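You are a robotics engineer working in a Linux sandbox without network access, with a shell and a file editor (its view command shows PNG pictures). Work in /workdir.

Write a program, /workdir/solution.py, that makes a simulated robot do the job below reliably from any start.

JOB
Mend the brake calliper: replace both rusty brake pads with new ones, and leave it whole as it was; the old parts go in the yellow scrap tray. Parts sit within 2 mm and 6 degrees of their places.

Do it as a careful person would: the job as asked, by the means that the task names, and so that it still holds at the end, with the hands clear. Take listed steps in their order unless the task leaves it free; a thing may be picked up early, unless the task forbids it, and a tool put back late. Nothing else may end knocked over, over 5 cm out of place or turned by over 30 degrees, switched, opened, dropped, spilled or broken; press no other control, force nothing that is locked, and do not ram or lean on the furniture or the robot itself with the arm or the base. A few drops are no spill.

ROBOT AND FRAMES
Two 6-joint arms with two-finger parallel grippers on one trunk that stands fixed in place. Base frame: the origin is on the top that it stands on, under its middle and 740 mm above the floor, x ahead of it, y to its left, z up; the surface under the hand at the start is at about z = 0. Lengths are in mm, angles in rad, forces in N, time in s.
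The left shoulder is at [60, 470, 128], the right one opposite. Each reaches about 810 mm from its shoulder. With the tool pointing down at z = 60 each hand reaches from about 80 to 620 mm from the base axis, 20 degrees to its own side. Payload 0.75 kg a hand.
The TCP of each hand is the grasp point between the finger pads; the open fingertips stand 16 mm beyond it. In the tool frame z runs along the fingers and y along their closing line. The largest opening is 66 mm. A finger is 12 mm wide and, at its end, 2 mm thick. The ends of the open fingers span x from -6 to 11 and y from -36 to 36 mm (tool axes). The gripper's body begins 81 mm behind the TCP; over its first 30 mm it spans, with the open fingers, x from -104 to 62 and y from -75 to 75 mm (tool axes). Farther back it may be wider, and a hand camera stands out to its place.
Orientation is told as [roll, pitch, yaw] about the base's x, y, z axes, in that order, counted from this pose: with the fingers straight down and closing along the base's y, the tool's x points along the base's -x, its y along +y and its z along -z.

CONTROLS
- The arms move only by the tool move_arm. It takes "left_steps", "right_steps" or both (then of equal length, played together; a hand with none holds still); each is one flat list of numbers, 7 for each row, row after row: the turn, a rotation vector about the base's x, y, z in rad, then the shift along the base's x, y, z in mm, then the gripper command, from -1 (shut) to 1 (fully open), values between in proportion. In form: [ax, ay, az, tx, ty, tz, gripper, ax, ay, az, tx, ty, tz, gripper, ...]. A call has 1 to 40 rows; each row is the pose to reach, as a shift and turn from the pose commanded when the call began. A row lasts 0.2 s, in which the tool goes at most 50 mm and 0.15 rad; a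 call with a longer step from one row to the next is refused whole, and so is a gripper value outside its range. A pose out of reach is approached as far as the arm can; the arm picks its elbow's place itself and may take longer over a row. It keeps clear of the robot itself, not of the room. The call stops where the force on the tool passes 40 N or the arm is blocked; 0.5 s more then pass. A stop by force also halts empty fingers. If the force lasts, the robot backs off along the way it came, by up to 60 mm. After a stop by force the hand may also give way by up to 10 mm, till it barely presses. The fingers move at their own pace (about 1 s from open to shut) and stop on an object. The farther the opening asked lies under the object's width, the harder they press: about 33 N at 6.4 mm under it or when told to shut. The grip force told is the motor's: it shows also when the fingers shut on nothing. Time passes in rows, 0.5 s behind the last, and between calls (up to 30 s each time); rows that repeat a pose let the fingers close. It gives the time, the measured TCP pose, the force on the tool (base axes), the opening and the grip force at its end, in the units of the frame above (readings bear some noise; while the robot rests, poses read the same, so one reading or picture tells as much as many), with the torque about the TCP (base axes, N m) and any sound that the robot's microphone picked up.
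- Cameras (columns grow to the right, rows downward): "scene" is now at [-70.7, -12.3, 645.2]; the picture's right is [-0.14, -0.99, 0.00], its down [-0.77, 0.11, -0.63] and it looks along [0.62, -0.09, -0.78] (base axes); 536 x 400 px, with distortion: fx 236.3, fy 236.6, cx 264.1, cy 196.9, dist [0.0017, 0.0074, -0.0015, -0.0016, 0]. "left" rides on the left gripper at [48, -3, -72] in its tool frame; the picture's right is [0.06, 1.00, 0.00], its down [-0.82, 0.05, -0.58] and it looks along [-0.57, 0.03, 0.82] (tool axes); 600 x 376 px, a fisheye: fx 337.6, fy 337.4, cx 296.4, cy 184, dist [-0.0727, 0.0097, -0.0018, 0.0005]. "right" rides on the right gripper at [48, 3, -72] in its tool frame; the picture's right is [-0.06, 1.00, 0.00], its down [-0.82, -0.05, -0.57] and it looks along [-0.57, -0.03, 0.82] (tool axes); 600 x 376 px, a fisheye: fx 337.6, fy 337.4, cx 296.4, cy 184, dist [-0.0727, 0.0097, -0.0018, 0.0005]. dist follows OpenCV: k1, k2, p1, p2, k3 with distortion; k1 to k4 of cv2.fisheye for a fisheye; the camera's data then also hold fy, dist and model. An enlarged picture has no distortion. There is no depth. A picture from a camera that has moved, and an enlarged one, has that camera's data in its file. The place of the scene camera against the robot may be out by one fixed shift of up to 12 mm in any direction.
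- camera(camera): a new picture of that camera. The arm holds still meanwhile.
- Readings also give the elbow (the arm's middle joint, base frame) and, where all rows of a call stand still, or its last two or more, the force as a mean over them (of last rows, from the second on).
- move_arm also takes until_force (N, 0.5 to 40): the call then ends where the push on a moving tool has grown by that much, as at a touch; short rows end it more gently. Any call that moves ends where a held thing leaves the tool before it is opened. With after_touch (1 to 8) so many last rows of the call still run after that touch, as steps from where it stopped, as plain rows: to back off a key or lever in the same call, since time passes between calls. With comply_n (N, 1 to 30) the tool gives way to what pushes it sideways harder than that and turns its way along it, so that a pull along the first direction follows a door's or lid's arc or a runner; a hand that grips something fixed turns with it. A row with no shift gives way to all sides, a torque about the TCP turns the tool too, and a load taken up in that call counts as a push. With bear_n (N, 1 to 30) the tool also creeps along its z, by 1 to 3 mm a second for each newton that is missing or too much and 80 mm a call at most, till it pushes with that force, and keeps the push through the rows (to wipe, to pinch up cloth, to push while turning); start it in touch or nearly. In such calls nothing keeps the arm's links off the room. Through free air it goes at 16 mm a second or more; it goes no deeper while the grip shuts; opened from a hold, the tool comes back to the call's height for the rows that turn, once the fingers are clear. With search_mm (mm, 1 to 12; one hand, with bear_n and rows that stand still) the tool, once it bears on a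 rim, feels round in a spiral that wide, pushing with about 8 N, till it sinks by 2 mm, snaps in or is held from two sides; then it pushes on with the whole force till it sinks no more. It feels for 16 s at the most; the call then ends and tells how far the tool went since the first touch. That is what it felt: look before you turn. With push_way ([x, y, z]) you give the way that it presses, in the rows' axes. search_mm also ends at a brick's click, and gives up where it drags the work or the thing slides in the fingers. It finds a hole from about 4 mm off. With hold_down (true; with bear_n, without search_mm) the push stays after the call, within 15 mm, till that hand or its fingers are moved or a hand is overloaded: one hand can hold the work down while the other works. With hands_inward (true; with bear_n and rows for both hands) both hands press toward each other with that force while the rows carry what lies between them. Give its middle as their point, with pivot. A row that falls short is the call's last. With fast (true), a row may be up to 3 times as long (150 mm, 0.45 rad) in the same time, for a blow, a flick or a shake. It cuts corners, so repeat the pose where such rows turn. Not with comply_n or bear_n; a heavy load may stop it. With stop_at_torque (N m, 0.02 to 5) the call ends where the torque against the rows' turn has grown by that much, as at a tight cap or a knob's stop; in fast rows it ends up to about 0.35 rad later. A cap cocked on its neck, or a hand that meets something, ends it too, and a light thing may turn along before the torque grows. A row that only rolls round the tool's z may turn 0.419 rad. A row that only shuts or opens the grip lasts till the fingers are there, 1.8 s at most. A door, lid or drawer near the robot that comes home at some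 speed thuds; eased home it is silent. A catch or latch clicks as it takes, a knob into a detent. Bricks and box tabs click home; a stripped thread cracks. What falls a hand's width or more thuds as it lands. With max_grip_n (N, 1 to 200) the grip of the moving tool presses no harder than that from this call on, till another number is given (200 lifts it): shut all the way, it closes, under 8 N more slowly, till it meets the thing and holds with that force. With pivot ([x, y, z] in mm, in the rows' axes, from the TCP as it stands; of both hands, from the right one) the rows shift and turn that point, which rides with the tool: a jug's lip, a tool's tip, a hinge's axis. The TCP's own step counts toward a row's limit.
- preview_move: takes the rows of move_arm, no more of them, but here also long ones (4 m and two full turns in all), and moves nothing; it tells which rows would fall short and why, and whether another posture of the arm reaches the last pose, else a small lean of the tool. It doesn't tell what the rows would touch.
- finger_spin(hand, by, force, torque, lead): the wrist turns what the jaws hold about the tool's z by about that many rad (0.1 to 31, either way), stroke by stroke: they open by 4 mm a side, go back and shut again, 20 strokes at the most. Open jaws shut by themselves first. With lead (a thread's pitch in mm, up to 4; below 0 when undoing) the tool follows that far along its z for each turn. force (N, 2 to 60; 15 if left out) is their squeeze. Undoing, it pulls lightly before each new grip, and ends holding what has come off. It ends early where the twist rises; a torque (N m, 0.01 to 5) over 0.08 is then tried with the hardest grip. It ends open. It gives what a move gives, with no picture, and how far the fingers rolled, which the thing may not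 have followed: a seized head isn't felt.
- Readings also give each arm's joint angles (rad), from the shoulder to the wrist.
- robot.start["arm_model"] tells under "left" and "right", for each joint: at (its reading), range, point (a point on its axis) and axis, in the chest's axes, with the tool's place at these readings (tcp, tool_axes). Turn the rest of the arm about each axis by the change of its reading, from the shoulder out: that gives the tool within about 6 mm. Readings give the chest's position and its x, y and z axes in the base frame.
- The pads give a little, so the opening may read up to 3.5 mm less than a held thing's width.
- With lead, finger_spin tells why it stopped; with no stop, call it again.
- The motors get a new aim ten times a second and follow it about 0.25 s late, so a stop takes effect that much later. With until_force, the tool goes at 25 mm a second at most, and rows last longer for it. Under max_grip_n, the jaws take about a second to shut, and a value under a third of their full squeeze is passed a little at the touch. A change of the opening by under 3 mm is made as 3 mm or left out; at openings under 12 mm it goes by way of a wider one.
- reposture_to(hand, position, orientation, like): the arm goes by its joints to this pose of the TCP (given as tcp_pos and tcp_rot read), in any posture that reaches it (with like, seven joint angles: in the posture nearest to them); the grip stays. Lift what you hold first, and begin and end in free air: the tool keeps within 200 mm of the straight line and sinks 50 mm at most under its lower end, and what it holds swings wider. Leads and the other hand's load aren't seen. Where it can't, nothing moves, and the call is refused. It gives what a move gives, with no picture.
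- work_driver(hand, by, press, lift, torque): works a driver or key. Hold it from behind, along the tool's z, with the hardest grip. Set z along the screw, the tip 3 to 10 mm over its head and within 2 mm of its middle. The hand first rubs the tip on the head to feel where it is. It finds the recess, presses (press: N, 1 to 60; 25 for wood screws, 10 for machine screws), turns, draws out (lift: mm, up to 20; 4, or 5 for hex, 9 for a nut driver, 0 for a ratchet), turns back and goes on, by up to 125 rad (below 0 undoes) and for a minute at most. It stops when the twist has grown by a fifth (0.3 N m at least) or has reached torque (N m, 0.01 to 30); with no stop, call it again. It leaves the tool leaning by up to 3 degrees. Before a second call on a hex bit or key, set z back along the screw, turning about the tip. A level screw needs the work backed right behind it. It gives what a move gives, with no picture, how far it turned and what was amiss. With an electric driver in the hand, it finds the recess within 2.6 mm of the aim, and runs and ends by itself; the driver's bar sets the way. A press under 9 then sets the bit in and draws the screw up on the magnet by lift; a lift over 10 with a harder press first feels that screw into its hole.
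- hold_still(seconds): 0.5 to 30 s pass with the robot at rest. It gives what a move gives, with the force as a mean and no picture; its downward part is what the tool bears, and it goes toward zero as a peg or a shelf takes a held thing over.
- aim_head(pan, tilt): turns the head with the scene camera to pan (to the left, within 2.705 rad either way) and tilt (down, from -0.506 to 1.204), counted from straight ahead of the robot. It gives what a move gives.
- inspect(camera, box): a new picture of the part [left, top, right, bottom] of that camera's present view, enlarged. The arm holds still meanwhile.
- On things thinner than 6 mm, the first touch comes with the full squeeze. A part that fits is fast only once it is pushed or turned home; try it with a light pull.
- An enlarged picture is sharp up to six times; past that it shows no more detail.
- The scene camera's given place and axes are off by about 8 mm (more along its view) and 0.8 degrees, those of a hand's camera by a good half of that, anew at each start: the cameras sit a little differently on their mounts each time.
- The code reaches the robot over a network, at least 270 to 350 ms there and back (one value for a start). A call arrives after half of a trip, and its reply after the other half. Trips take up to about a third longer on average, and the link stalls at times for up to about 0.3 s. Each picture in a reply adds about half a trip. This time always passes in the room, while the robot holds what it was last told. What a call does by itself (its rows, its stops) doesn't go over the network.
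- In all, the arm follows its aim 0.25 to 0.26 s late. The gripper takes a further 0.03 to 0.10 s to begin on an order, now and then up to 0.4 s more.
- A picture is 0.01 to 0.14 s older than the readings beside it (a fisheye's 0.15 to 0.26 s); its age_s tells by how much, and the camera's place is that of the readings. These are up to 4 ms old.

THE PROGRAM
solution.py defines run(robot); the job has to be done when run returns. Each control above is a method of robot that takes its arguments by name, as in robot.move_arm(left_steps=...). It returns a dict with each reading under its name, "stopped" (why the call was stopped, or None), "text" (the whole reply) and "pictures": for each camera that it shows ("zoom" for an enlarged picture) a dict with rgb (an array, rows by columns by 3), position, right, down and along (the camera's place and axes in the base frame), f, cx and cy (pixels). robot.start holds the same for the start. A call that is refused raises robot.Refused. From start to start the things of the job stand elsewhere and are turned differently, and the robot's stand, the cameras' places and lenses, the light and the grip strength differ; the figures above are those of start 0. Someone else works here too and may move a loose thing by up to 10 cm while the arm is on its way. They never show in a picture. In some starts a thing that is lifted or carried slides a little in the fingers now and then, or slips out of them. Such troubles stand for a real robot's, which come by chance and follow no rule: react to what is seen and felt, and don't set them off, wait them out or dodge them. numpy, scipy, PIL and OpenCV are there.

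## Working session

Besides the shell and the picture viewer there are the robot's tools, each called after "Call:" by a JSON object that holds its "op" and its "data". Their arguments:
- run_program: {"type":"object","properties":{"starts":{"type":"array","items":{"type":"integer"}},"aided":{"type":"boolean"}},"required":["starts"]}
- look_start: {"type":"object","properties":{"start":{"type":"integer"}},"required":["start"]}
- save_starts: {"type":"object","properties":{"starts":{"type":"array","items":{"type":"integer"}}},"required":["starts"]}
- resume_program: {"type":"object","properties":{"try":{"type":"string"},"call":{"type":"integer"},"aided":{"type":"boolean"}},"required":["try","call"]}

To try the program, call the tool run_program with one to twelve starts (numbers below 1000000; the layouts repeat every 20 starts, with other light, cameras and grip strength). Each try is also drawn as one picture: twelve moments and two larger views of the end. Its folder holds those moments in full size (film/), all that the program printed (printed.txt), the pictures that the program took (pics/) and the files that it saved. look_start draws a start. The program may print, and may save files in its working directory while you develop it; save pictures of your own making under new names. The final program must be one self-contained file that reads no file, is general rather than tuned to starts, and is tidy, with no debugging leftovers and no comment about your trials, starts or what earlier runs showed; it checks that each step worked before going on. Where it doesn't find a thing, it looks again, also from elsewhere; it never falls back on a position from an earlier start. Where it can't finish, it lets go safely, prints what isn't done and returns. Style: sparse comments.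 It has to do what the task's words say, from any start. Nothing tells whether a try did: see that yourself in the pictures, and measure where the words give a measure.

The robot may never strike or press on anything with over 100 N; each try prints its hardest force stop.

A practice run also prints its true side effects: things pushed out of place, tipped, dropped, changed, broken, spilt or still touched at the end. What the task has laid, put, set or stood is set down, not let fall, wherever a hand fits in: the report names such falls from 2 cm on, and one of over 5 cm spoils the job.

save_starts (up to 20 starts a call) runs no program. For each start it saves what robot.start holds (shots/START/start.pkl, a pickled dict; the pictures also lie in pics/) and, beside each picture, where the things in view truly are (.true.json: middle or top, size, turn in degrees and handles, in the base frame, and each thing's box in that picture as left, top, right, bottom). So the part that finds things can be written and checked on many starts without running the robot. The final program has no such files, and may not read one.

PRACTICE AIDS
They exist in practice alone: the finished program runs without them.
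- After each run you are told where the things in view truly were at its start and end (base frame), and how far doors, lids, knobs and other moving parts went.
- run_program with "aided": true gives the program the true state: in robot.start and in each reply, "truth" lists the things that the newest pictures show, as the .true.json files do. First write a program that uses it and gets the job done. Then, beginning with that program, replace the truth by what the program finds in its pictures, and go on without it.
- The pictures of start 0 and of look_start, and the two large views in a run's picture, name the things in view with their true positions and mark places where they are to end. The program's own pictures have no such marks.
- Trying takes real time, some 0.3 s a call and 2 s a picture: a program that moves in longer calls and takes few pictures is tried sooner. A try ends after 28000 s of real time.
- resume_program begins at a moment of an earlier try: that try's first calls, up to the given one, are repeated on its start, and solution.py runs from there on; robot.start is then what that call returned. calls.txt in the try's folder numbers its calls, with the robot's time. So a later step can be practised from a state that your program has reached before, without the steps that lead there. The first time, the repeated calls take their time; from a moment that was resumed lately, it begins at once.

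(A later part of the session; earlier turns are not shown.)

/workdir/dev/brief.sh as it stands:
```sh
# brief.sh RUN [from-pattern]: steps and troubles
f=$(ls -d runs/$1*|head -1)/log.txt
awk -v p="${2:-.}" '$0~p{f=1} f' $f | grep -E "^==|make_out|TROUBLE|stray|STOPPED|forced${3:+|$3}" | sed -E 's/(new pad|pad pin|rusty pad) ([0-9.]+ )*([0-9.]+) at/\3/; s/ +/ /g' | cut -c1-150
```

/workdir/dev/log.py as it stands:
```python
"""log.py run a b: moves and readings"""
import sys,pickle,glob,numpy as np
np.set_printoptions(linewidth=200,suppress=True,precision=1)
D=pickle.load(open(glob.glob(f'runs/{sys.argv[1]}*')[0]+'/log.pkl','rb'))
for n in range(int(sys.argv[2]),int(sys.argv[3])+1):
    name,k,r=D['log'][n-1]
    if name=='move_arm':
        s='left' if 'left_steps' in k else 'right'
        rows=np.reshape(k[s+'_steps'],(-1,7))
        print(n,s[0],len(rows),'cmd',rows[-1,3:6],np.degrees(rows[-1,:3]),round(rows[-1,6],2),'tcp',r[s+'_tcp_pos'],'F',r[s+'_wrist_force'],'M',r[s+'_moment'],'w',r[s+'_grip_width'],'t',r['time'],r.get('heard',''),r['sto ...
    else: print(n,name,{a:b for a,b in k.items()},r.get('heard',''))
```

```bash
cd /workdir && awk '$1>=333 && $1<=379 || /STOPPED/' runs/031_start148/log.txt | cut -c1-150; echo; awk '$1>=312 && $1<=328' runs/031_start152/log.txt | cut -c1-150; python3 dev/log.py 031_start152 316 327 | cut -c1-150; bash dev/brief.sh 031_start135 "STOPPED\|==\|make_out\|stray" 2>/dev/null | cut -c1-170 | tail -12
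```

```text
 333 r calliper True 0.73 tip [  1.2 -33.3 101.6] F [-0.9 -0.6 -4.9] w 22.8
   334 pad pin 0.70 0.70 0.72 at [  0.  -26.3  81. ] [  0.  -23.3  -0. ]
 336 r calliper True 0.63 tip [  3.2 -54.3 100.6] F [ 6.   8.9 -0.8] w 5.5
 340 r calliper True 0.67 tip [  2.4 -54.9  75.5] F [-1.6 -3.2  1.7] w 5.5
     341 push [-0.  0. -0.] went [ 1.5  3.1 -1.9] err [ 1.4 -1.9 -1.9] F [-4.8 -8.6 -0.6] w 5.5
     342 push [-0.   1.5 -0. ] went [-1.2  2.6 -0.2] err [ 0.8 -2.4 -2.9] F [ -3.9 -10.8  -1.3] w 5.8
     343 push [-0.   3.4 -0. ] went [ 0.4  0.1 -0.1] err [ 1.3 -4.9 -3.8] F [ -2.8 -10.4   0.7] w 5.8
     344 push [-0.1  7.3 -0. ] went [0.  0.1 0.6] err [ 1.6 -4.9 -4.1] F [ -2.4 -16.5  -2.3] w 5.5
     345 push [-0.1 11.2 -0. ] went [-0.   0.1  0.1] err [ 1.9 -4.9 -4. ] F [ -2.6 -18.9  -3.9] w 5.5
     346 push [-0.2 15.1 -0. ] went [-0.3  0.3 -0.1] err [ 1.8 -4.7 -4.1] F [  1.5 -17.8  -2.5] w 5.5
     347 push [-0.2 18.9 -0. ] went [0.  0.2 0.1] err [ 2.  -4.8 -4. ] F [ -0.9 -24.   -3.9] w 5.5
     348 push [-0.2 22.7 -0. ] went [-0.1 -0.   0.1] err [ 2.  -5.  -3.9] F [ -0.9 -28.   -5.1] w 5.2
     349 push [-0.3 26.7 -0. ] went [-0.3  1.6  0.1] err [ 1.8 -3.4 -3.8] F [  0.  -29.2  -8.5] w 5.0
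   STOPPED 350 move_arm stopped in row 4 (right hand): the force on the tool passed its limit at 40 N (the readings are from after the stop); the comm
 356 r calliper True 0.67 tip [  1.8 -55.9 101.7] F [0.5 0.8 0.7] w 5.5
 361 r calliper True 0.66 tip [  2.9 -54.8  74.9] F [-4.6 -7.4 -0.2] w 5.5
     362 push [-0.  0. -0.] went [1.1 4.2 0.1] err [ 1.5 -0.8 -0.5] F [-4.  -7.5 -1.4] w 5.5
     363 push [-0.   0.7 -0. ] went [-0.7  4.3  0.8] err [ 1.5 -0.7  0.1] F [-4.5 -7.9 -1.5] w 5.5
     364 push [-0.   1.2 -0. ] went [ 0.9  1.3 -2.7] err [ 2.7 -3.7 -2.5] F [ -4.4 -12.3  -0.6] w 5.8
     365 push [-0.   4.2 -0. ] went [-0.   0.2 -0.2] err [ 3.4 -4.8 -3.7] F [ -3.9 -15.8   0.4] w 5.5
     366 push [-0.1  8.1 -0. ] went [0.4 0.1 0.3] err [ 4.5 -4.9 -4.5] F [ -1.4 -15.7  -4.2] w 5.5
     367 push [-0.1 12.  -0. ] went [-0.2  0.1  0.1] err [ 4.5 -4.8 -4.7] F [  0.8 -16.2  -3.1] w 5.5
     368 push [-0.2 15.9 -0. ] went [-0.1 -0.   0. ] err [ 4.4 -5.  -4.7] F [  1.  -21.3  -2.5] w 5.5
     369 push [-0.2 19.9 -0. ] went [ 0.1  0.2 -0.1] err [ 4.6 -4.8 -4.8] F [ -0.3 -26.3  -4.6] w 5.2
     370 push [-0.3 23.8 -0. ] went [0.1 0.  0.1] err [ 4.7 -4.9 -4.7] F [  0.9 -27.4  -3.5] w 5.5
     371 push [-0.3 27.8 -0. ] went [0. 0. 0.] err [ 4.7 -4.9 -4.7] F [  1.4 -31.5  -2.2] w 5.5
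     372 push [-0.3 31.8 -0. ] went [-0.1  0.   0.1] err [ 4.6 -4.9 -4.6] F [  3.3 -35.8  -1.4] w 5.5
     373 push [0. 0. 0.] went [ 0.2 -0.4 -0.5] err [ 0.2 -0.4 -0.5] F [ 1.8  1.1 -0.8] w 5.8
 376 r calliper True 0.58 0.58 tip [  4.6 -36.7 106.7] F [-3.7 -7.4 -2. ] w 26.5
   377 pad pin 0.92 0.86 0.97 at [  0.  -23.2  81. ] [  0.  -24.3   0. ]

 312 r calliper True 0.65 tip [  1.  -85.4  79.2] F [-0.7 -1.  -0.1] w 12.5
   313 pad pin 0.83 0.79 0.84 at [ -0.1 -73.9  82.2] [-0.5  0.1  0.2] in hand [ 0.7 11.8  1.4] [-8.7 27.9 -2.7]
 320 r calliper True 0.68 tip [  1.3 -85.4  76.9] F [-0.5 -1.2 -0.3] w 12.5
   321 pad pin 0.84 0.80 0.87 at [ -0.2 -73.9  80.3] [ 0.   0.  -0.1] in hand [ 0.3 12.   1.8] [-8.8 28.  -2.7]
     322 push [ 0.  0. -0.] went [-2.8  3.2 -1.3] err [-3.1 -1.8 -2. ] F [-2.4 -7.2 -0.7] w 12.5
     323 push [ 0.   1.5 -0. ] went [-0.   2.3 -0.7] err [-4.3 -2.7 -3.4] F [ -5.3 -11.6   0.2] w 12.5
     324 push [ 0.   3.7 -0. ] went [ 1.3  0.1 -0.6] err [-4.2 -4.9 -5.1] F [ -6.5 -13.9  -1. ] w 12.5
     325 push [ 0.   7.6 -0. ] went [0.2 0.1 0. ] err [-4.1 -4.9 -5.7] F [ -5.6 -16.   -0.6] w 12.5
   326 pad pin 0.78 0.79 0.78 at [ -1.5 -68.6  78. ] [ 1.5 -0.7  2.7] in hand [ 0.5 11.7  2.2] [-5.7 26.8 -0.5]
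     327 push [0. 0. 0.] went [0.1 0.6 0.2] err [0.1 0.6 0.2] F [-2.1 -4.  -0.7] w 12.5
316 r 1 cmd [-0.1  0.  -0.6] [-0.  -0.1  0.1] -1.0 tcp [338.2, -158.6, 92.4] F [0.2, 0.2, 3.0] M [-0.08, 0.1, -0.01] w 12.5 t 461.6  
317 r 1 cmd [-0.1 -0.  -0.6] [-0.  -0.1  0.1] -1.0 tcp [339.0, -160.1, 91.2] F [1.5, 1.7, 2.7] M [-0.12, 0.09, -0.04] w 12.5 t 462.6  
318 r 1 cmd [0.6 2.2 1.9] [0.3 0.  0.2] -1.0 tcp [339.0, -159.8, 91.2] F [-1.2, -1.3, 1.3] M [-0.03, -0.03, 0.08] w 12.5 t 463.8  
319 r 1 cmd [-0.3  1.5  0.9] [0.1 0.1 0.1] -1.0 tcp [338.5, -159.4, 90.7] F [-0.5, -1.2, -0.3] M [-0.03, -0.01, -0.06] w 12.5 t 464.8  
320 inspect {'camera': 'right', 'box': [126, 4, 498, 376]} 
321 inspect {'camera': 'right', 'box': [193, 103, 366, 277]} 
322 r 3 cmd [-1.4  6.4  0.5] [ 0.2 -0.   0.1] -1.0 tcp [335.8, -156.2, 89.5] F [-2.4, -7.2, -0.7] M [0.07, -0.06, 0.09] w 12.5 t 467.8  
323 r 5 cmd [0.2 5.5 1.6] [ 0.3 -0.1  0.3] -1.0 tcp [335.8, -153.9, 88.8] F [-5.3, -11.6, 0.2] M [-0.01, 0.08, 0.09] w 12.5 t 469.8  
324 r 6 cmd [0.8 4.5 2.2] [ 0.3 -0.1  0.4] -1.0 tcp [337.1, -153.6, 88.2] F [-6.5, -13.9, -1.0] M [-0.08, 0.05, 0.19] w 12.5 t 471.9  
325 r 6 cmd [-4.6  7.7  3. ] [ 0.9 -0.2  0.9] -1.0 tcp [337.3, -153.5, 88.2] F [-5.6, -16.0, -0.6] M [-0.3, 0.1, 0.15] w 12.5 t 474.0  
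326 inspect {'camera': 'right', 'box': [194, 105, 367, 278]} 
327 r 2 cmd [  5.2 -19.1  -9.7] [-2.4  1.  -2.1] -1.0 tcp [337.5, -152.9, 88.5] F [-2.1, -4.0, -0.7] M [0.09, -0.05, -0.04] w 12.5 t 476.1  
 233 make_out right new pad [ 319.2 -109.9 0. ] True [331.9 -61.7 9.7] [ -23.5 -116.2 114.9] None [0.91, 0.91]
== pick_up 233
 stray grasp 20 [316.5 -99.6 3.3] [-12. 1.5 -22.1] room 1.7
== straighten 273
== straighten 273
== lay 273
 284 make_out right new pad [270.4 -62.2 0. ] True [269.5 -38.4 9. ] [ 0.4 128.6 -125.7] None [0.91, 0.91]
== pick_up 284
 stray grasp 20 [269.4 -79.3 2.3] [12. -0.3 -0.1] room 8.2
== straighten 312
== fit_pin 367
== withdraw 422
```

```bash
cd /workdir && ls && wc -l src/*.py && cat src/60_job.py
```

```text
dev
pics
runs
shots
solution.py
src
src_v1
src_v2
src_v3
src_v4
src_v5
start0
  140 src/10_geometry.py
   73 src/20_models.py
  256 src/30_vision.py
  212 src/40_arm.py
  171 src/50_bench.py
  600 src/60_job.py
 1452 total
# ---------------------------------------------------------------- the job

CLEAR, SINK = 140, 4


def raised(pose, height):
    return shift(Z * height) @ pose


def level(pose, point, axis, facing=None):
    """A level frame at a part's point, with that axis of the part; its y is turned to the side `facing`."""
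    T = shift(apply(pose, point)) @ turn(Z * (np.arctan2(pose[1, axis], pose[0, axis]) - axis * np.pi / 2))
    return T if facing is None or T[:3, 1] @ facing > 0 else T @ HALF_TURN


def reachable(arm, places, holds):
    holds = [hold for hold in holds if all(arm.reaches(T @ hold) for T in places)]
    if not holds:
        raise Trouble(f'the work is out of the {arm.side} hand\'s reach')
    return holds


def leaning(*degrees):
    return [upright(lean) for lean in rad(degrees)]


def near(A, B, distance, angle):
    """Compares two poses of a pad at its middle."""
    error = offset(A @ shift(NEW_PAD.middle), B @ shift(NEW_PAD.middle))
    return norm(error[:3]) < distance and norm(error[3:]) < angle


def slid(pic, before, seen):
    """The pose of a pin that can only have slid and rolled in its holes: its depth is poorly seen."""
    eye = pic.pose[:3, 3]
    ways = np.c_[before[:3, 1], eye - apply(seen, HEAD)]
    along = np.linalg.lstsq(ways, eye - apply(before, HEAD), rcond=None)[0][0]
    return before @ shift(0, along, 0) @ turn(Y * rotvec(inv(before) @ seen)[1])


class Job(Bench):
    def station(self, arm, x, y, z):
        """A level frame that turns the arm's camera to its own side."""
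        return shift(x, y, z) @ turn(Z * np.pi * (arm is self.left))

    def park(self, arm, aside=0):
        self.fly(arm, self.station(arm, 230, (430 + aside) * arm.outward, 200) @ upright())

    def choose(self, arm):
        for other in self.arms:
            if other is not arm and other.pose[1, 3] * other.outward < 370:
                self.park(other)
        return arm

    def fly(self, arm, goal):
        here, q = arm.pose, arm.posture(goal)
        way = [raised(T, max(CLEAR - T[2, 3], 0)) for T in (here, goal)]
        if q is not None and abs(q[5] - arm.q[5]) > 2:
            # The wrist may have to roll the long way round.
            way.insert(1, frame(arm.forward((q + arm.q) / 2)[0][:3, :3], (way[0] + way[1])[:3, 3] / 2))
        far = norm(offset(here, goal)[:2]) > 25 or norm(offset(here, goal)[5]) > 0.5
        arm.move(*[T for T in way if far and not any(np.allclose(T, end) for end in (here, goal))], goal)

    # -- looking

    def hover(self, arm, place, distance):
        """Bring the hand's camera over a place; False if it can't get there."""
        T = self.station(arm, *place)
        views = [T @ hold @ shift(0.3 * distance, 0, -distance) for hold in leaning(0, 10, 20)]
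        view = next(filter(arm.reaches, views), None) if place[0] > 50 else None
        if view is not None:
            arm.grip = arm.grip if self.carried(arm) else 1.0
            self.fly(self.choose(arm), view)
        return view is not None

    def viewpoints(self):
        yield self.head
        for arm in self.arms:
            self.park(arm)
        yield self.head
        for arm in self.arms:
            for y in (200, 0, 350):
                if self.hover(arm, (230, y * arm.outward, 0), 260):
                    yield arm

    def find(self, fixture):
        if not fixture.known and not any(self.spot(eye, fixture) for eye in self.viewpoints()):
            raise Trouble(f'the {fixture.name} was not found')

    def hiding_places(self, part):
        last = apply(part.last, part.body.middle) * [1, 1, 0]
        yield last
        for arm in self.arms:
            self.park(arm)
        pic = self.head.look(last + box(-200, 200, -200, 200, 0, 0))
        places = traces(pic, part.colour, self.scene(pic))
        yield from sorted(places[:8], key=lambda place: norm(place - last))[:4]
        yield from (last + 110 * way for way in (X, Y, -Y, -X))

    def locate(self, arm, part):
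        """Look for a part that is not where it was, with either hand; False if it isn't seen."""
        if part.known:
            return True
        for place in self.hiding_places(part):
            for eye in (arm, *(other for other in self.arms if other is not arm)):
                if self.hover(eye, place, 150) and self.make_out(eye, part, place):
                    return True
        return False

    def survey(self, arm, place):
        """A picture of a place on the bench; the fixtures around it are refitted."""
        pic = arm.look(place * (1, 1, 0) + box(-70, 70, -70, 70, 0, 60))
        for fixture in self.fixtures:
            if fixture.known and norm(fixture.pose[:2, 3] - place[:2]) < 60 + fixture.body.corners.max():
                self.track(arm, pic, fixture)
        return pic

    def make_out(self, arm, part, place, again=True):
        pic, pose = self.survey(arm, place), None
        if part is self.pin and norm(place - self.calliper.pose[:3, 3]) < 120:
            pose = self.measure(pic, part, self.pin_at(0), self.pin_places())
        if pose is None or not self.threaded(pose):
            pose = self.sight(pic, part, place)
        else:
            pose = slid(pic, self.pin_at(0), pose)
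        if pose is None:
            return False
        middle = apply(pose, part.body.middle) * (1, 1, 0)
        if again and norm(middle - place) > 45 and self.hover(arm, middle, 150):
            return self.make_out(arm, part, middle, False)
        part.put(self.support(part, pose), pose)
        return True

    def support(self, part, pose):
        """The fixture in which a part at this pose sits, if any."""
        if part is self.pin:
            return self.calliper if self.threaded(pose) else None
        if self.tray.known and np.all(np.abs(apply(inv(self.tray.pose) @ pose, part.body.points)) < (68, 90, 65)):
            return self.tray
        for fixture, slots in ((self.calliper, PAD_SEATS), (self.stand, STAND_SLOTS)):
            if fixture.known and any(near(pose, fixture.pose @ slot, 6, 0.3) for slot in slots):
                return fixture
        return None

    def check_part(self, arm, part, pic=None):
        pin = part is self.pin
        guesses = [part.pose @ (turn(Y * np.pi / 6) if pin else shift(0, 3.6, 0) @ HALF_TURN)]
        if pin and part.on is self.calliper:
            guesses += self.pin_places()
        if part.on is arm:
            swings = (0.3, -0.3, 0.6, -0.6, 0.9, -0.9, 1.2, -1.2, 1.5, -1.5)
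            guesses += [arm.pose @ T @ part.at for T in (shift(0, 0, -5), *(turn(Y * a) for a in swings))]
        if pic is None or pin:
            pic = arm.look(part.corners())
        pose = self.measure(pic, part, part.pose, guesses)
        if pose is None:
            raise Lost(part)
        if pin and self.threaded(part.pose):
            pose = slid(pic, part.pose if part.on is arm else self.pin_at(0), pose)
        if pin and part.on is not self.calliper:
            # The head looks the same every sixth of a turn.
            up = (-arm.pose[:3, 2] if part.on is arm else Z) @ pose[:3, :3]
            roll = np.arctan2(-up[0], up[2]) - np.pi / 12 * self.roll_side()
            pose = pose @ turn(Y * -np.pi / 3 * np.round(roll * 3 / np.pi))
        part.put(part.on, pose)

    def observe(self, arm, fixture, *parts):
        if fixture is None and parts[0].on is None:
            self.survey(arm, parts[0].corners().mean(0))
        pic = arm.look(np.vstack([t.corners() for t in (fixture, *parts) if t]))
        if fixture and not self.track(arm, pic, fixture):
            raise Lost(fixture)
        for part in parts:
            self.check_part(arm, part, pic)

    # -- handling

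    def line_up(self, arm, goal, fixture, *parts, within=0.8, point=(0, 0, 0), speed=30):
        for _ in range(6):
            arm.settle(goal(), within, point, speed)
            self.observe(arm, fixture, *parts)
            if norm(apply(goal(), point) - apply(arm.pose, point)) < 1.5 * within:
                return
        raise Trouble(f'the {arm.side} hand could not be lined up')

    def grasp(self, arm, part, goal, width):
        fixture = part.on
        arm.grip = (width + (13 if fixture else 10)) / 33 - 1
        self.fly(self.choose(arm), raised(goal(), 50))
        self.line_up(arm, lambda: raised(goal(), 50), fixture, part, within=6)
        self.line_up(arm, lambda: raised(goal(), 22), fixture, part, within=1.5, speed=10)
        try:
            self.line_up(arm, lambda: raised(goal(), 0 if fixture else 2 * SINK), fixture, part, speed=5)
        except Blocked:
            # This deep, the fingers are round the part and touch what it lies on.
            if norm(offset(arm.pose, goal())[:3]) > 5:
                raise
            arm.move(raised(arm.pose, 2), speed=2)
        if not fixture:
            arm.press(goal, -Z, 7, step=3)
        pose = part.pose
        arm.open(0)
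        if abs(arm.opening - width) > max(3, width / 4):
            raise Trouble(f'the {part.name} was not gripped')
        part.put(arm, pose)
        self.observe(arm, fixture, part)

    def lift(self, arm, part, height):
        top = raised(arm.pose, height)
        if arm.press(lambda: top, Z, 14, step=10) > 5:
            raise Trouble(f'the {part.name} does not come out')

    def release(self, arm, part, fixture, rise):
        pose = part.pose
        arm.open(arm.opening + 12)
        part.put(fixture, pose)
        arm.move(raised(arm.pose, rise), speed=10)

    def lay(self, arm, part, fixture, spot):
        """Set the held part down on spot(), as flat as the hand's lean allows."""
        def goal(height, hold):
            T = spot() @ hold @ part.at
            toppled, lowest = T[:2, 3] + 25 * unit(T[:2, 2]), apply(T, part.body.points)[:, 2].min()
            return shift(spot()[:3, 3] - np.r_[toppled, lowest - height]) @ spot() @ hold

        def merit(hold):
            # A pad that is let go too upright stays standing on its edge.
            slope = (hold @ part.at)[2, 1]
            flat = -abs(slope) if part is self.pin else abs(slope + 0.09)
            return flat + 0.1 * min(self.room(hand_model(), goal(0, hold), part), 8)

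        holds = reachable(arm, [raised(spot(), height) for height in (10, 50)], leaning(*range(-20, 41, 10)))
        hold = max(holds, key=merit)
        self.fly(arm, goal(70, hold))
        self.line_up(arm, lambda: goal(70, hold), fixture, part, within=8)
        arm.settle(goal(15, hold), 3, speed=15)
        arm.press(lambda: goal(-4 if fixture else -10, hold), -Z, 2, step=4)
        self.release(arm, part, fixture, 50)
        part.lose()

    # -- parts that have fallen

    def lay_aside(self, part, taker):
        """Set a held part down on a free spot of the bench, where the taker reaches it."""
        def reached(place):
            return all(arm.reaches(raised(self.station(arm, *place), 30) @ hold)
                       for arm in {part.on, taker} for hold in leaning(0, 20))

        def space(place):
            return min(55, *(body.gap(apply(inv(T), [place + 5 * Z])) for body, T in self.obstacles(part)))

        grid = [(x, y * taker.outward, 0) for y in [*range(0, 340, 20), *range(-20, -200, -20)]
                for x in [*range(20, -150, -20), 40, 60]]
        places = [place for place in self.calliper.pose[:3, 3] * (1, 1, 0) + grid if place[0] > 120
                  and norm(place) > 170 and all(norm((place - arm.points[1])[:2]) > 290 for arm in self.arms)]
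        place = next(filter(reached, sorted(places, key=space, reverse=True)), None)
        if place is None:
            raise Trouble(f'there is no place for the {part.name}')
        spot = self.station(part.on, *place)
        self.lay(self.choose(part.on), part, None, lambda: spot)

    def pick_up(self, taker, part):
        """Take a stray part, by its ear or head if the fingers have room there, and with the taker if it can."""
        def goal(grip, side, hold):
            pose, (point, across, _) = part.pose, grips[grip]
            x = side * unit(np.cross(pose[:3, 1], Z) if part is self.pin else pose[:3, :3] @ across)
            y = unit(np.cross(Z, x))
            return frame(np.c_[x, y, np.cross(x, y)], apply(pose, point)) @ hold

        # To bring a part to its seat, the hand's camera has to be at the end that has the head or the ear.
        grips, end = (PIN_GRIPS, -part.pose[:3, 1]) if part is self.pin else (PAD_GRIPS, part.pose[:3, 2])
        back = max(t.corners()[:, 0].max() for t in self.fixtures if t.known) + 70
        holds = [turn(Z * yaw) @ hold for yaw in (0, -0.2, 0.2) for hold in leaning(12, 0, 25, -12, -25)]
        options = []
        for grip, hold, side in product(range(len(grips)), holds, (1, -1)):
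            T, hand = goal(grip, side, hold), hand_model(grips[grip][2] + 10)
            backwards = T[:3, 0] @ end < -0.45
            if T[2, 2] > -0.75 or backwards and grip == 0:
                continue
            room = min(1.5, *(self.room(hand, raised(T, height), part) for height in (3, 20)))
            beyond = max(apply(T, hand.points)[:, 0].max() - back, 0)
            for arm in self.arms:
                if room > -5 and all(arm.reaches(raised(T, height)) for height in (0, 60, CLEAR - T[2, 3])):
                    cost = (grip > 0) + 0.5 * backwards + 2 * (arm is not taker) + 1.2 * part.tried.count((arm, grip))
                    options.append((room - cost - 0.03 * beyond, arm, grip, side, hold))
        if not options:
            raise Trouble(f'the {part.name} cannot be got at')
        _, arm, grip, side, hold = max(options, key=lambda option: option[0])
        part.tried.append((arm, grip))
        self.grasp(arm, part, lambda: raised(goal(grip, side, hold), -SINK), grips[grip][2])
        part.tried.clear()

        def headroom(way):
            return min(body.gap(apply(inv(T) @ shift(way + Z * height) @ part.pose, part.body.points))
                       for body, T in self.obstacles(part) for height in (15, 25, 35, 45))
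        if headroom(0) < 2:
            way = max((30 * unit(way * (1, 1, 0)) for way in (end, part.pose[:3, 3] - self.calliper.pose[:3, 3])),
                      key=headroom)
            arm.move(raised(arm.pose, 5), shift(way + Z * 8) @ arm.pose, speed=4)
        self.lift(arm, part, 56)
        self.observe(arm, None, part)

    def straighten(self, arm, pad, seat):
        """Swing a pad upright between the fingers: hook its lower edge under the housing and wipe it up the side."""
        def hold_at(flipped):
            over = level(self.calliper.pose @ seat, EAR, 0, -Y if flipped else Y)
            return reachable(arm, [over, raised(over, 61)], leaning(10, 15, 20, 25, 30, 0, -10, -20, -30))[0]

        def goal(y, z, swing=0):
            T = hold @ turn(Y * swing) @ pad.at
            edge = apply(T, pad.body.points[pad.body.points[:, 2] < 3]).max(0)
            return self.calliper.pose @ shift(-T[0, 3], y - edge[1], z - edge[2]) @ hold

        hold, up = hold_at(False), hold_at((upright() @ pad.at)[0, 0] * seat[0, 0] < 0)[2, :3]
        swing = np.arctan2(np.cross(pad.at[:3, 2], up)[1], pad.at[:3, 2] @ up)
        if swing < 0 or goal(-32, 28)[2, 3] < 15 or pad.tried.count('swing') > 1:
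            return
        pad.tried.append('swing')
        self.fly(self.choose(arm), goal(-40, 80))
        self.line_up(arm, lambda: goal(-40, 80), self.calliper, pad, within=4)
        self.line_up(arm, lambda: goal(-32, 28), self.calliper, pad, within=1.2, speed=8)
        hooked = goal(-21.5, 28)
        arm.move(hooked, raised(hooked, max(52 - hooked[2, 3], 0)), goal(-25, 50, swing + 0.15), speed=2.5)
        pad.at = turn(Y * swing) @ pad.at
        arm.move(shift(-Y * 10) @ arm.pose, shift(0, -14, 50) @ arm.pose, speed=8)
        self.observe(arm, self.calliper, pad)

    def retrieve(self, arm, part, seat=None):
        """See that a part sits in a fixture, or else is held by this arm so that it can be brought to the seat."""
        def by_handle():
            return part.on is arm and norm(apply(part.at, HEAD if part is self.pin else EAR)) < 12

        def fit_to_go():
            if seat is None:
                return part.on is arm
            hand = self.calliper.pose @ seat @ inv(part.at)
            reached = all(arm.posture(raised(hand, height), 0.02) is not None for height in (0, 60))
            return by_handle() and hand[2, 2] < -0.72 and reached

        for _ in range(5):
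            for _ in range(2):
                if part is not self.pin and by_handle() and not fit_to_go():
                    self.straighten(arm, part, seat)
            if part.on in self.arms and not fit_to_go():
                self.lay_aside(part, arm)
            if not self.locate(arm, part):
                raise Trouble(f'the {part.name} was not found')
            if part.on:
                return
            self.pick_up(arm, part)
        raise Trouble(f'the {part.name} could not be picked up')

    # -- the pin

    def pin_at(self, out):
        return self.calliper.pose @ PIN_SEAT @ shift(0, -out, 0)

    def pin_places(self):
        return [self.pin_at(out) @ turn(Y * roll) for out in (0, 14, 28, 42) for roll in (0, np.pi / 6)]

    def pin_out(self):
        return -(inv(self.pin_at(0)) @ self.pin.pose)[1, 3]

    def threaded(self, pose):
        T = inv(self.pin_at(0)) @ pose
        x, y, z = apply(T, POINT)
        return y > 2 and np.hypot(x, z) < 6 and T[1, 1] > 0.9

    def pin_goal(self, out):
        return self.pin_at(out) @ inv(self.pin.at)

    def slide_pin(self, out, limit):
        def slipping():
            self.check_part(self.right, self.pin)
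            return abs(inv(self.pin.at)[1, 3] - gripped) > 4

        way, gripped = self.calliper.pose[:3, 1] * np.sign(self.pin_out() - out), inv(self.pin.at)[1, 3]
        return self.right.press(lambda: self.pin_goal(out), way, limit, slipping, until='snap')

    def roll_side(self):
        """The way that the pin is let tip onto a flat: the hand has to lean the other way to put it back."""
        return 1 if self.calliper.pose[0, 3] > 220 else -1

    def remove_pin(self):
        arm, pin = self.choose(self.right), self.pin
        self.find(self.rest)
        if not self.locate(arm, pin):
            raise Trouble('the pad pin was not found')
        if pin.on is self.calliper:
            def head():
                return raised(level(self.pin_at(self.pin_out()), HEAD, 1), -4.5)
            places = head(), raised(head(), 65), self.rest.pose @ PIN_ON_REST
            hold = reachable(arm, places, leaning(10, 5, 15, 20, 25))[0]
            self.grasp(arm, pin, lambda: head() @ hold, 12)
            # The arm is let relax as soon as the pin is past its tight stretch.
            for out in (22, 56):
                if self.pin_out() < out and self.slide_pin(out, 34) > 4:
                    raise Trouble('the pin does not come out')
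            self.observe(arm, self.calliper, pin)
        if pin.on in self.arms or pin.pose[2, 3] > 30:
            self.retrieve(arm, pin, inv(self.calliper.pose) @ self.rest.pose @ PIN_ON_REST)
        if pin.on is not arm:
            return

        def goal(height):
            return raised(self.rest.pose @ PIN_ON_REST @ turn(Y * 0.1 * self.roll_side()) @ inv(pin.at), height)
        self.fly(self.choose(arm), shift(Y * 20) @ goal(70))
        self.observe(arm, self.rest, pin)
        self.line_up(arm, lambda: goal(30), self.rest, pin, within=4, speed=20)
        self.line_up(arm, lambda: goal(6), self.rest, pin, within=1.2, speed=6)
        arm.press(lambda: goal(-2), -Z, 3, step=3)
        self.release(arm, pin, self.rest, 30)
        pin.at = pin.at @ shift(2.8 * self.roll_side(), 0, -0.7) @ turn(Y * (np.pi / 6 - 0.1) * self.roll_side())
        self.observe(arm, self.rest, pin)

    def fit_pin(self):
        arm, pin = self.right, self.pin
        self.find(self.rest)
        self.retrieve(self.choose(arm), pin, PIN_SEAT)
        if pin.on is self.rest:
            def head():
                return raised(level(pin.pose, HEAD, 1), -3.2)
            seat = self.pin_at(0) @ inv(pin.pose) @ head()
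            hold = reachable(arm, [seat, raised(seat, 65), head()], leaning(10, 5, 15, 20, 25))[0]
            self.grasp(arm, pin, lambda: head() @ hold, 12)
            arm.move(raised(arm.pose, 20), speed=8)
        if pin.on is arm:
            self.fly(self.choose(arm), raised(self.pin_goal(64), 20))
            for out, within in ((60, 2), (51, 0.6)):
                self.line_up(arm, lambda: self.pin_goal(out), self.calliper, pin, within=within,
                             point=apply(pin.at, POINT), speed=8)
            if self.slide_pin(32, 8) > 2:
                raise Trouble('the pin does not enter its hole')
            self.observe(arm, self.calliper, pin)
            self.slide_pin(-2.5, 32)
            self.observe(arm, self.calliper, pin)
            self.release(arm, pin, self.calliper, 30)
            self.observe(arm, self.calliper, pin)
        for _ in range(3):
            if self.pin_out() > 1:
                self.push_pin()
        if self.pin_out() > 1.5:
            raise Trouble('the pin is not home')

    def push_pin(self):
        """Press on the pin's head with the sides of the fingers, for as long as they stay on it."""
        def behind(out):
            return self.pin_at(out) @ shift(2.5, -22, -5.5)

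        def astray():
            return norm((inv(behind(0)) @ arm.pose)[[0, 2], 3]) > 6

        arm, start, way = self.right, self.pin_out() + 6, self.calliper.pose[:3, 1]
        hold = reachable(arm, [behind(0), raised(behind(0), 30)], leaning(20, 15, 25, 10))[0]
        arm.grip = 5 / 33 - 1
        self.fly(arm, raised(behind(start), 25) @ hold)
        for up, within in ((25, 2), (0, 1)):
            self.line_up(arm, lambda: raised(behind(start), up) @ hold, self.calliper, within=within)
        arm.press(lambda: behind(-4) @ hold, way, 32, astray, until='snap')
        out = max(-(inv(behind(0)) @ arm.pose)[1, 3], 0)
        self.pin.at = shift(Y * (self.pin_out() - out)) @ self.pin.at
        arm.move(shift(-5 * way) @ arm.pose, speed=4)
        arm.grip = -0.2
        arm.move(raised(arm.pose, 18), raised(behind(out - 10), 32) @ hold, speed=10)
        self.observe(arm, self.calliper, self.pin)

    # -- the pads

    def seated(self, pad, seat, within=2):
        return pad.known and near(pad.pose, self.calliper.pose @ seat, within, rad(5))

    def draw_pad(self, arm, pad, *places):
        def ear():
            return raised(level(pad.pose, EAR, 0, -arm.outward * Y), -SINK)
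        fixture = pad.on
        hold = reachable(arm, [ear(), raised(ear(), 65), *places], leaning(10, 15, 20, 25, 30))[0]
        self.grasp(arm, pad, lambda: ear() @ hold, 20)
        self.lift(arm, pad, 25 if fixture is self.stand else 56)
        self.observe(arm, fixture, pad)

    def scrap(self, pad):
        arm, tray = self.left, self.tray
        self.find(tray)
        if not self.locate(arm, pad):
            return
        self.retrieve(arm, pad)
        if pad.on is tray:
            return
        if pad.on is not arm:
            self.draw_pad(arm, pad)
        # From close by the tray's ends are out of view.
        if self.hover(arm, tray.pose[:3, 3], 150) and not self.track(arm, arm.look(), tray, 0.72):
            tray.lose()
            self.find(tray)
        y = 36 if pad is self.old[0] else -36
        self.lay(self.choose(arm), pad, tray, lambda: level(tray.pose, (0, 0, 4), 0, -Y) @ shift(0, y, 0))
        if self.locate(arm, pad) and pad.on is not tray:
            raise Trouble('the rusty pad is not in the tray')

    def fit_pad(self, seat):
        arm, flip = self.right, seat @ inv(PAD_SEATS[0])
        self.find(self.stand)
        done = [pad for pad in self.new if pad.on is self.calliper and any(self.seated(pad, T) for T in PAD_SEATS)]
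        if any(self.seated(pad, seat) for pad in done):
            return
        pad = max((pad for pad in self.new if pad not in done),
                  key=lambda pad: pad.pose[:3, 1] @ flip[:3, 1] if pad.on is self.stand else 2 + (pad.on is arm))
        self.retrieve(arm, pad, seat)
        if pad.on is not arm:
            self.draw_pad(arm, pad, raised(level(self.calliper.pose @ seat, EAR, 0, Y), 61))
            self.retrieve(arm, pad, seat)

        def goal(y, z):
            return self.calliper.pose @ flip @ shift(0, y, z) @ inv(pad.at)
        self.fly(self.choose(arm), goal(-9, 100))
        for y, z, within in ((-9, 100, 2.5), (-10.5, 71, 0.8)):
            self.line_up(arm, lambda: goal(y, z), self.calliper, pad, within=within, point=pad.at[:3, 3], speed=6)
        arm.press(lambda: goal(-10.6, 38.5), -Z, 11)
        self.observe(arm, self.calliper, pad)
        if self.seated(pad, seat, 3):
            self.release(arm, pad, self.calliper, 30)
            self.observe(arm, self.calliper, pad)
        if pad.on is arm or not self.seated(pad, seat):
            raise Trouble('the new pad does not go into its seat')

    # -- the whole

    def recover(self, trouble):
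        """Note what has been lost, and bring the hands up clear of the work."""
        for arm in self.arms:
            arm.wait()
            for part in self.carried(arm):
                if arm.opening < 2:
                    part.lose()
            if self.pin.on is arm and self.threaded(self.pin.pose):
                if self.pin_out() < 24 or self.slide_pin(58, 12) > 6:
                    self.release(arm, self.pin, self.calliper, 30)
            if not self.carried(arm) and arm.grip < -0.9:
                arm.open(arm.opening + 12)
            if arm.pose[2, 3] < CLEAR:
                arm.move(raised(arm.pose, CLEAR - arm.pose[2, 3]), speed=8)
        thing = getattr(trouble, 'thing', None)
        if thing is self.calliper:
            if self.hover(self.right, thing.pose[:3, 3], 220):
                self.spot(self.right, thing)
        elif thing and thing.known and thing.on not in self.arms:
            thing.lose()

    def persist(self, step, *args):
        trouble = None
        for _ in range(8):
            try:
                if trouble:
                    self.recover(trouble)
                return step(*args)
            except (Trouble, self.robot.Refused) as error:
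                trouble = error
        raise Trouble(trouble)

    def prepare(self):
        for arm in self.arms:
            arm.grip = 0.0
            for aside in (0, 50, -50):
                self.park(arm, aside)
                if arm.calibrate(arm.look(apply(arm.pose, box(-15, 15, -35, 35, -20, 10)))):
                    break
        for fixture in self.fixtures:
            self.find(fixture)

    def mend(self):
        self.persist(self.prepare)
        self.persist(self.remove_pin)
        for pad in self.old[::-1]:
            self.persist(self.scrap, pad)
        for seat in PAD_SEATS[::-1]:
            self.persist(self.fit_pad, seat)
        self.persist(self.fit_pin)

    def withdraw(self):
        for arm in self.arms:
            for part in self.carried(arm):
                self.lay_aside(part, arm)
            self.park(arm)

    def undone(self):
        pads = all(any(pad.on is self.calliper and self.seated(pad, T) for pad in self.new) for T in PAD_SEATS)
        pin = pads and self.pin.on is self.calliper and self.pin_out() < 1.5
        steps = {'rusty pads into the scrap tray': all(pad.on is self.tray for pad in self.old),
                 'new pads into the calliper': pads, 'pin back home': pin}
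        return [step for step, done in steps.items() if not done]


def run(robot):
    job = Job(robot)
    for stage in (job.mend, lambda: job.persist(job.withdraw)):
        try:
            stage()
        except Trouble as trouble:
            print('Gave up:', trouble)
    print('Not done: ' + ', '.join(job.undone()) if job.undone() else 'Done.')
```

```bash
cd /workdir && cat src/40_arm.py
```

```text
# ---------------------------------------------------------------- arms

TIP = shift(3.5, 0, 16)
DOWN = frame(np.diag([-1.0, 1, -1]))
DEAD_BAND = np.array([4.5, 8.5, 6.8, 0.7, 0.7, 3.5]) / 1000
STIFFNESS = np.array([65, 200, 270, 80, 100, 12]) * 1000.0  # N mm / rad


class Trouble(Exception):
    pass


class Blocked(Trouble):
    pass


class Lost(Trouble):
    def __init__(self, thing):
        super().__init__(f'the {thing.name} is not where it was')
        self.thing = thing


def upright(lean=0.0):
    """Fingers down and closing along x, the hand leaning towards its camera on the -y side."""
    return turn(X * lean) @ turn(Z * np.pi / 2) @ DOWN


class Head:
    """The head camera; `at` is the error of its place, as learnt from the hands' pictures."""

    def __init__(self, robot):
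        self.robot, self.lens, self.at = robot, Picture(robot.start['pictures']['scene']), np.eye(4)
        self.tint = self.lens.tint()

    def look(self, points=None):
        points = points if points is None else apply(inv(self.at @ self.lens.pose), points)
        pic = shoot(self.robot, 'scene', self.lens, self.tint, points)
        pic.pose = self.at @ pic.pose
        return pic


class Arm:
    """Poses are those of the fingertips, corrected by the joint offsets learnt from the pictures."""

    def __init__(self, robot, side):
        self.robot, self.side, start = robot, side, robot.start
        model = start['arm_model'][side]
        chest = frame(np.transpose(start['chest axes']), start['chest position'])
        self.joints = [k for k, axis in enumerate(model['axis']) if np.any(axis)]
        self.zero, self.limits, points, axes = (np.array(model[key], float)[self.joints]
                                                for key in ('at', 'range', 'point', 'axis'))
        self.points, self.axes = apply(chest, points), unit(axes @ chest[:3, :3].T)
        self.tool = chest @ frame(Rotation.from_matrix(np.transpose(model['tool_axes'])).as_matrix(), model['tcp'])
        self.bias, self.lag, self.strain, self.grip = np.zeros(6), np.zeros(6), np.zeros(6), 1.0
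        self.read(start)
        self.lens = Picture(start['pictures'][side])
        self.tint = self.lens.tint()
        self.stated_mount = self.mount = inv(self.forward(self.q)[0]) @ self.lens.pose
        self.outward = 1 if side == 'left' else -1
        self.calibrate(self.lens)

    def forward(self, q):
        T, axes, points = np.eye(4), [], []
        for axis, point, R in zip(self.axes, self.points,
                                  Rotation.from_rotvec(self.axes * (q - self.zero)[:, None]).as_matrix()):
            axes.append(T[:3, :3] @ axis)
            points.append(apply(T, point))
            T = T @ frame(R, point - R @ point)
        T = T @ self.tool @ TIP
        return T, np.c_[np.cross(axes, T[:3, 3] - points), axes].T

    def solve(self, goal, q):
        for _ in range(60):
            T, J = self.forward(q)
            step = np.linalg.lstsq(J, offset(T, goal), rcond=None)[0]
            q = q + step * min(1, 0.3 / max(np.abs(step).max(), 1e-9))
            if np.abs(step).max() < 1e-6:
                return q
        return None

    def posture(self, goal, margin=0.08):
        """Joint angles for a pose, or None if it is out of easy reach."""
        wrist = apply(goal, [0, 0, -216]) - self.points[1]
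        waist = np.arctan2(wrist[1], wrist[0])
        roll = (waist - heading(goal @ DOWN) + np.pi) % (2 * np.pi) - np.pi
        q = self.solve(goal, np.array([-self.outward * waist, 0.3, 1.2, 0, 1.6, -self.outward * roll]))
        if q is None or q[2] < 0.4 or abs(q[3]) > 1.5 or q[4] < 0.35:
            return None
        return q if np.all((q > self.limits[:, 0] + margin) & (q < self.limits[:, 1] - margin)) else None

    def reaches(self, goal):
        """True if the pose can be reached, with some lean to spare either way."""
        return all(self.posture(goal @ turn(Y * error)) is not None for error in (-0.07, 0.07))

    def read(self, reply):
        def value(name):
            return reply[f'{self.side}_{name}']
        tcp = frame(Rotation.from_euler('xyz', value('tcp_rot')).as_matrix(), value('tcp_pos')) @ DOWN
        rough = np.array(value('joint angles'))[self.joints]
        fine = self.solve(tcp @ TIP, rough)
        self.q = rough if fine is None else fine
        self.opening, self.force = value('grip_width'), np.array(value('wrist_force'))
        self.heard = str(reply.get('heard', ''))

    @property
    def pose(self):
        return self.forward(self.q + self.bias)[0]

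    def send(self, poses, lags, learn):
        origin = self.forward(self.q + self.lag)[0] @ inv(TIP)
        rows = [np.r_[np.roll(offset(origin, self.forward(q + lag)[0] @ inv(TIP)), 3), self.grip]
                for q, lag in zip(poses, lags)]
        reply = self.robot.move_arm(**{self.side + '_steps': np.ravel(rows).tolist()})
        self.read(reply)
        if reply['stopped']:
            self.lag, self.strain = np.zeros(6), np.zeros(6)
            raise Trouble(reply['stopped'])
        self.lag = lags[-1] + poses[-1] - self.q
        self.lag += learn * (np.clip(self.lag, -DEAD_BAND, DEAD_BAND) - self.lag)

    def move(self, *goals, speed=30, eager=1.0, push=None):
        """Straight lines through the goals. Each joint's command leads by its friction and its share of the push."""
        here, q, lag, poses, lags = self.pose, self.q, self.lag, [], []
        slack = np.clip(lag - self.strain, -DEAD_BAND, DEAD_BAND)
        strain = np.zeros(6) if push is None else push @ self.forward(q)[1][:3] / STIFFNESS
        for goal in goals:
            d = offset(here, goal)
            count = int(max(norm(d[:3]) / speed, norm(d[3:]) / 0.09, np.abs(slack + strain - lag).max() / 0.025)) + 1
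            for k in range(1, count + 1):
                ahead = self.solve(nudge(here, d * k / count), q + self.bias)
                if ahead is None:
                    raise Trouble(f'the {self.side} hand cannot reach {goal[:3, 3].round()}')
                step, q = ahead - self.bias - q, ahead - self.bias
                slack = slack + (np.sign(step) * DEAD_BAND - slack) * eager * np.minimum(np.abs(step) / 0.002, 1)
                lag = lag + np.clip(slack + strain - lag, -0.04, 0.04)
                poses.append(q)
                lags.append(lag)
            here = goal
        self.strain = strain
        # A miss in free air is sag, and is made up for from then on; after a short move it is partly scatter.
        learn = 0 if push is not None else 1 if np.abs(q - self.q).max() > 0.15 else 0.6
        for k in range(0, len(poses), 40):
            self.send(poses[k:k + 40], lags[k:k + 40], learn)

    def settle(self, goal, within=0.8, point=(0, 0, 0), speed=30):
        """Move until `point` of the hand is within so many mm of where the goal puts it."""
        for attempt in range(12):
            error = norm(apply(goal, point) - apply(self.pose, point))
            if error < within * (1 + attempt / 12) and norm(offset(self.pose, goal)[3:]) < within / 50:
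                return
            if attempt and (self.force[2] > 14 or norm(self.force) > 27):
                raise Blocked(f'the {self.side} hand met something')
            self.move(goal, speed=speed, eager=max(1 - 0.2 * attempt, 0.4))

    def press(self, goal, way, limit, slipping=None, step=5, until=None):
        """Advance along a line to goal(), pushing harder while held back. Returns the distance that is left."""
        def left():
            return (goal()[:3, 3] - self.pose[:3, 3]) @ way

        force, before, trim, ceiling = 0.0, left(), np.zeros(3), limit + 6
        for _ in range(40):
            if before < 0.5 or force > limit or self.force @ way < -32 or self.force[2] > ceiling:
                break
            aim = shift(way * (step - before)) @ goal()
            self.move(shift(trim) @ aim, speed=1.7, push=way * force)
            miss = (aim - self.pose)[:3, 3]
            trim = np.clip(trim + 0.4 * (miss - way * (miss @ way)), -2.5, 2.5)
            if until and until in self.heard or slipping and force > 7 and slipping():
                break
            force, before = max(force + 0.8 * (step - before + left()), 0), left()
            if before < 4:
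                limit = min(limit, force + 5)
        self.move(self.pose, push=np.zeros(3))
        return left()

    def open(self, width):
        self.grip = min(width / 33 - 1, 1)
        self.read(self.robot.move_arm(**{self.side + '_steps': ([0.0] * 6 + [self.grip]) * 2}))

    def camera(self, bias):
        return self.forward(self.q + bias)[0] @ self.mount

    def wait(self):
        command = self.q + self.lag
        self.read(self.robot.hold_still(seconds=1))
        self.lag = command - self.q

    def look(self, points=None):
        points = points if points is None else apply(inv(self.camera(self.bias)), points)
        for _ in range(3):
            pic = shoot(self.robot, self.side, self.lens, self.tint, points)
            pic.aim = inv(self.forward(self.q)[0] @ self.stated_mount) @ pic.pose
            if norm(pic.aim[:3, 3]) < 2.5:
                break
            self.wait()  # The hand has crept on since its last reading.
        pic.pose = self.camera(self.bias) @ pic.aim
        return pic

    def calibrate(self, pic):
        """Find the camera's true place on the hand from its view of the fingertips; True once two views agree."""
        tips, stated = finger_model(self.opening, BLACK), inv(self.stated_mount @ pic.aim)
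        fits = []
        for scale in (0.9, 1, 1.1):
            T = shift(apply(stated, tips.middle) * (scale - 1)) @ stated
            T = search(pic, tips, T, reach=14)[0]
            T = frame(stated[:3, :3], apply(T, tips.middle) - stated[:3, :3] @ tips.middle)
            fits.append(fit(pic, tips, T, (), (4, 2.5, 1.5, 0.8, 0.5), (10, 0.004), guess=stated))
        T, share, _ = max(fits, key=lambda f: f[1])
        before, self.mount = self.mount, inv(pic.aim @ T)
        return share > 0.55 and norm(offset(before, self.mount)[:3]) < 2.5
```

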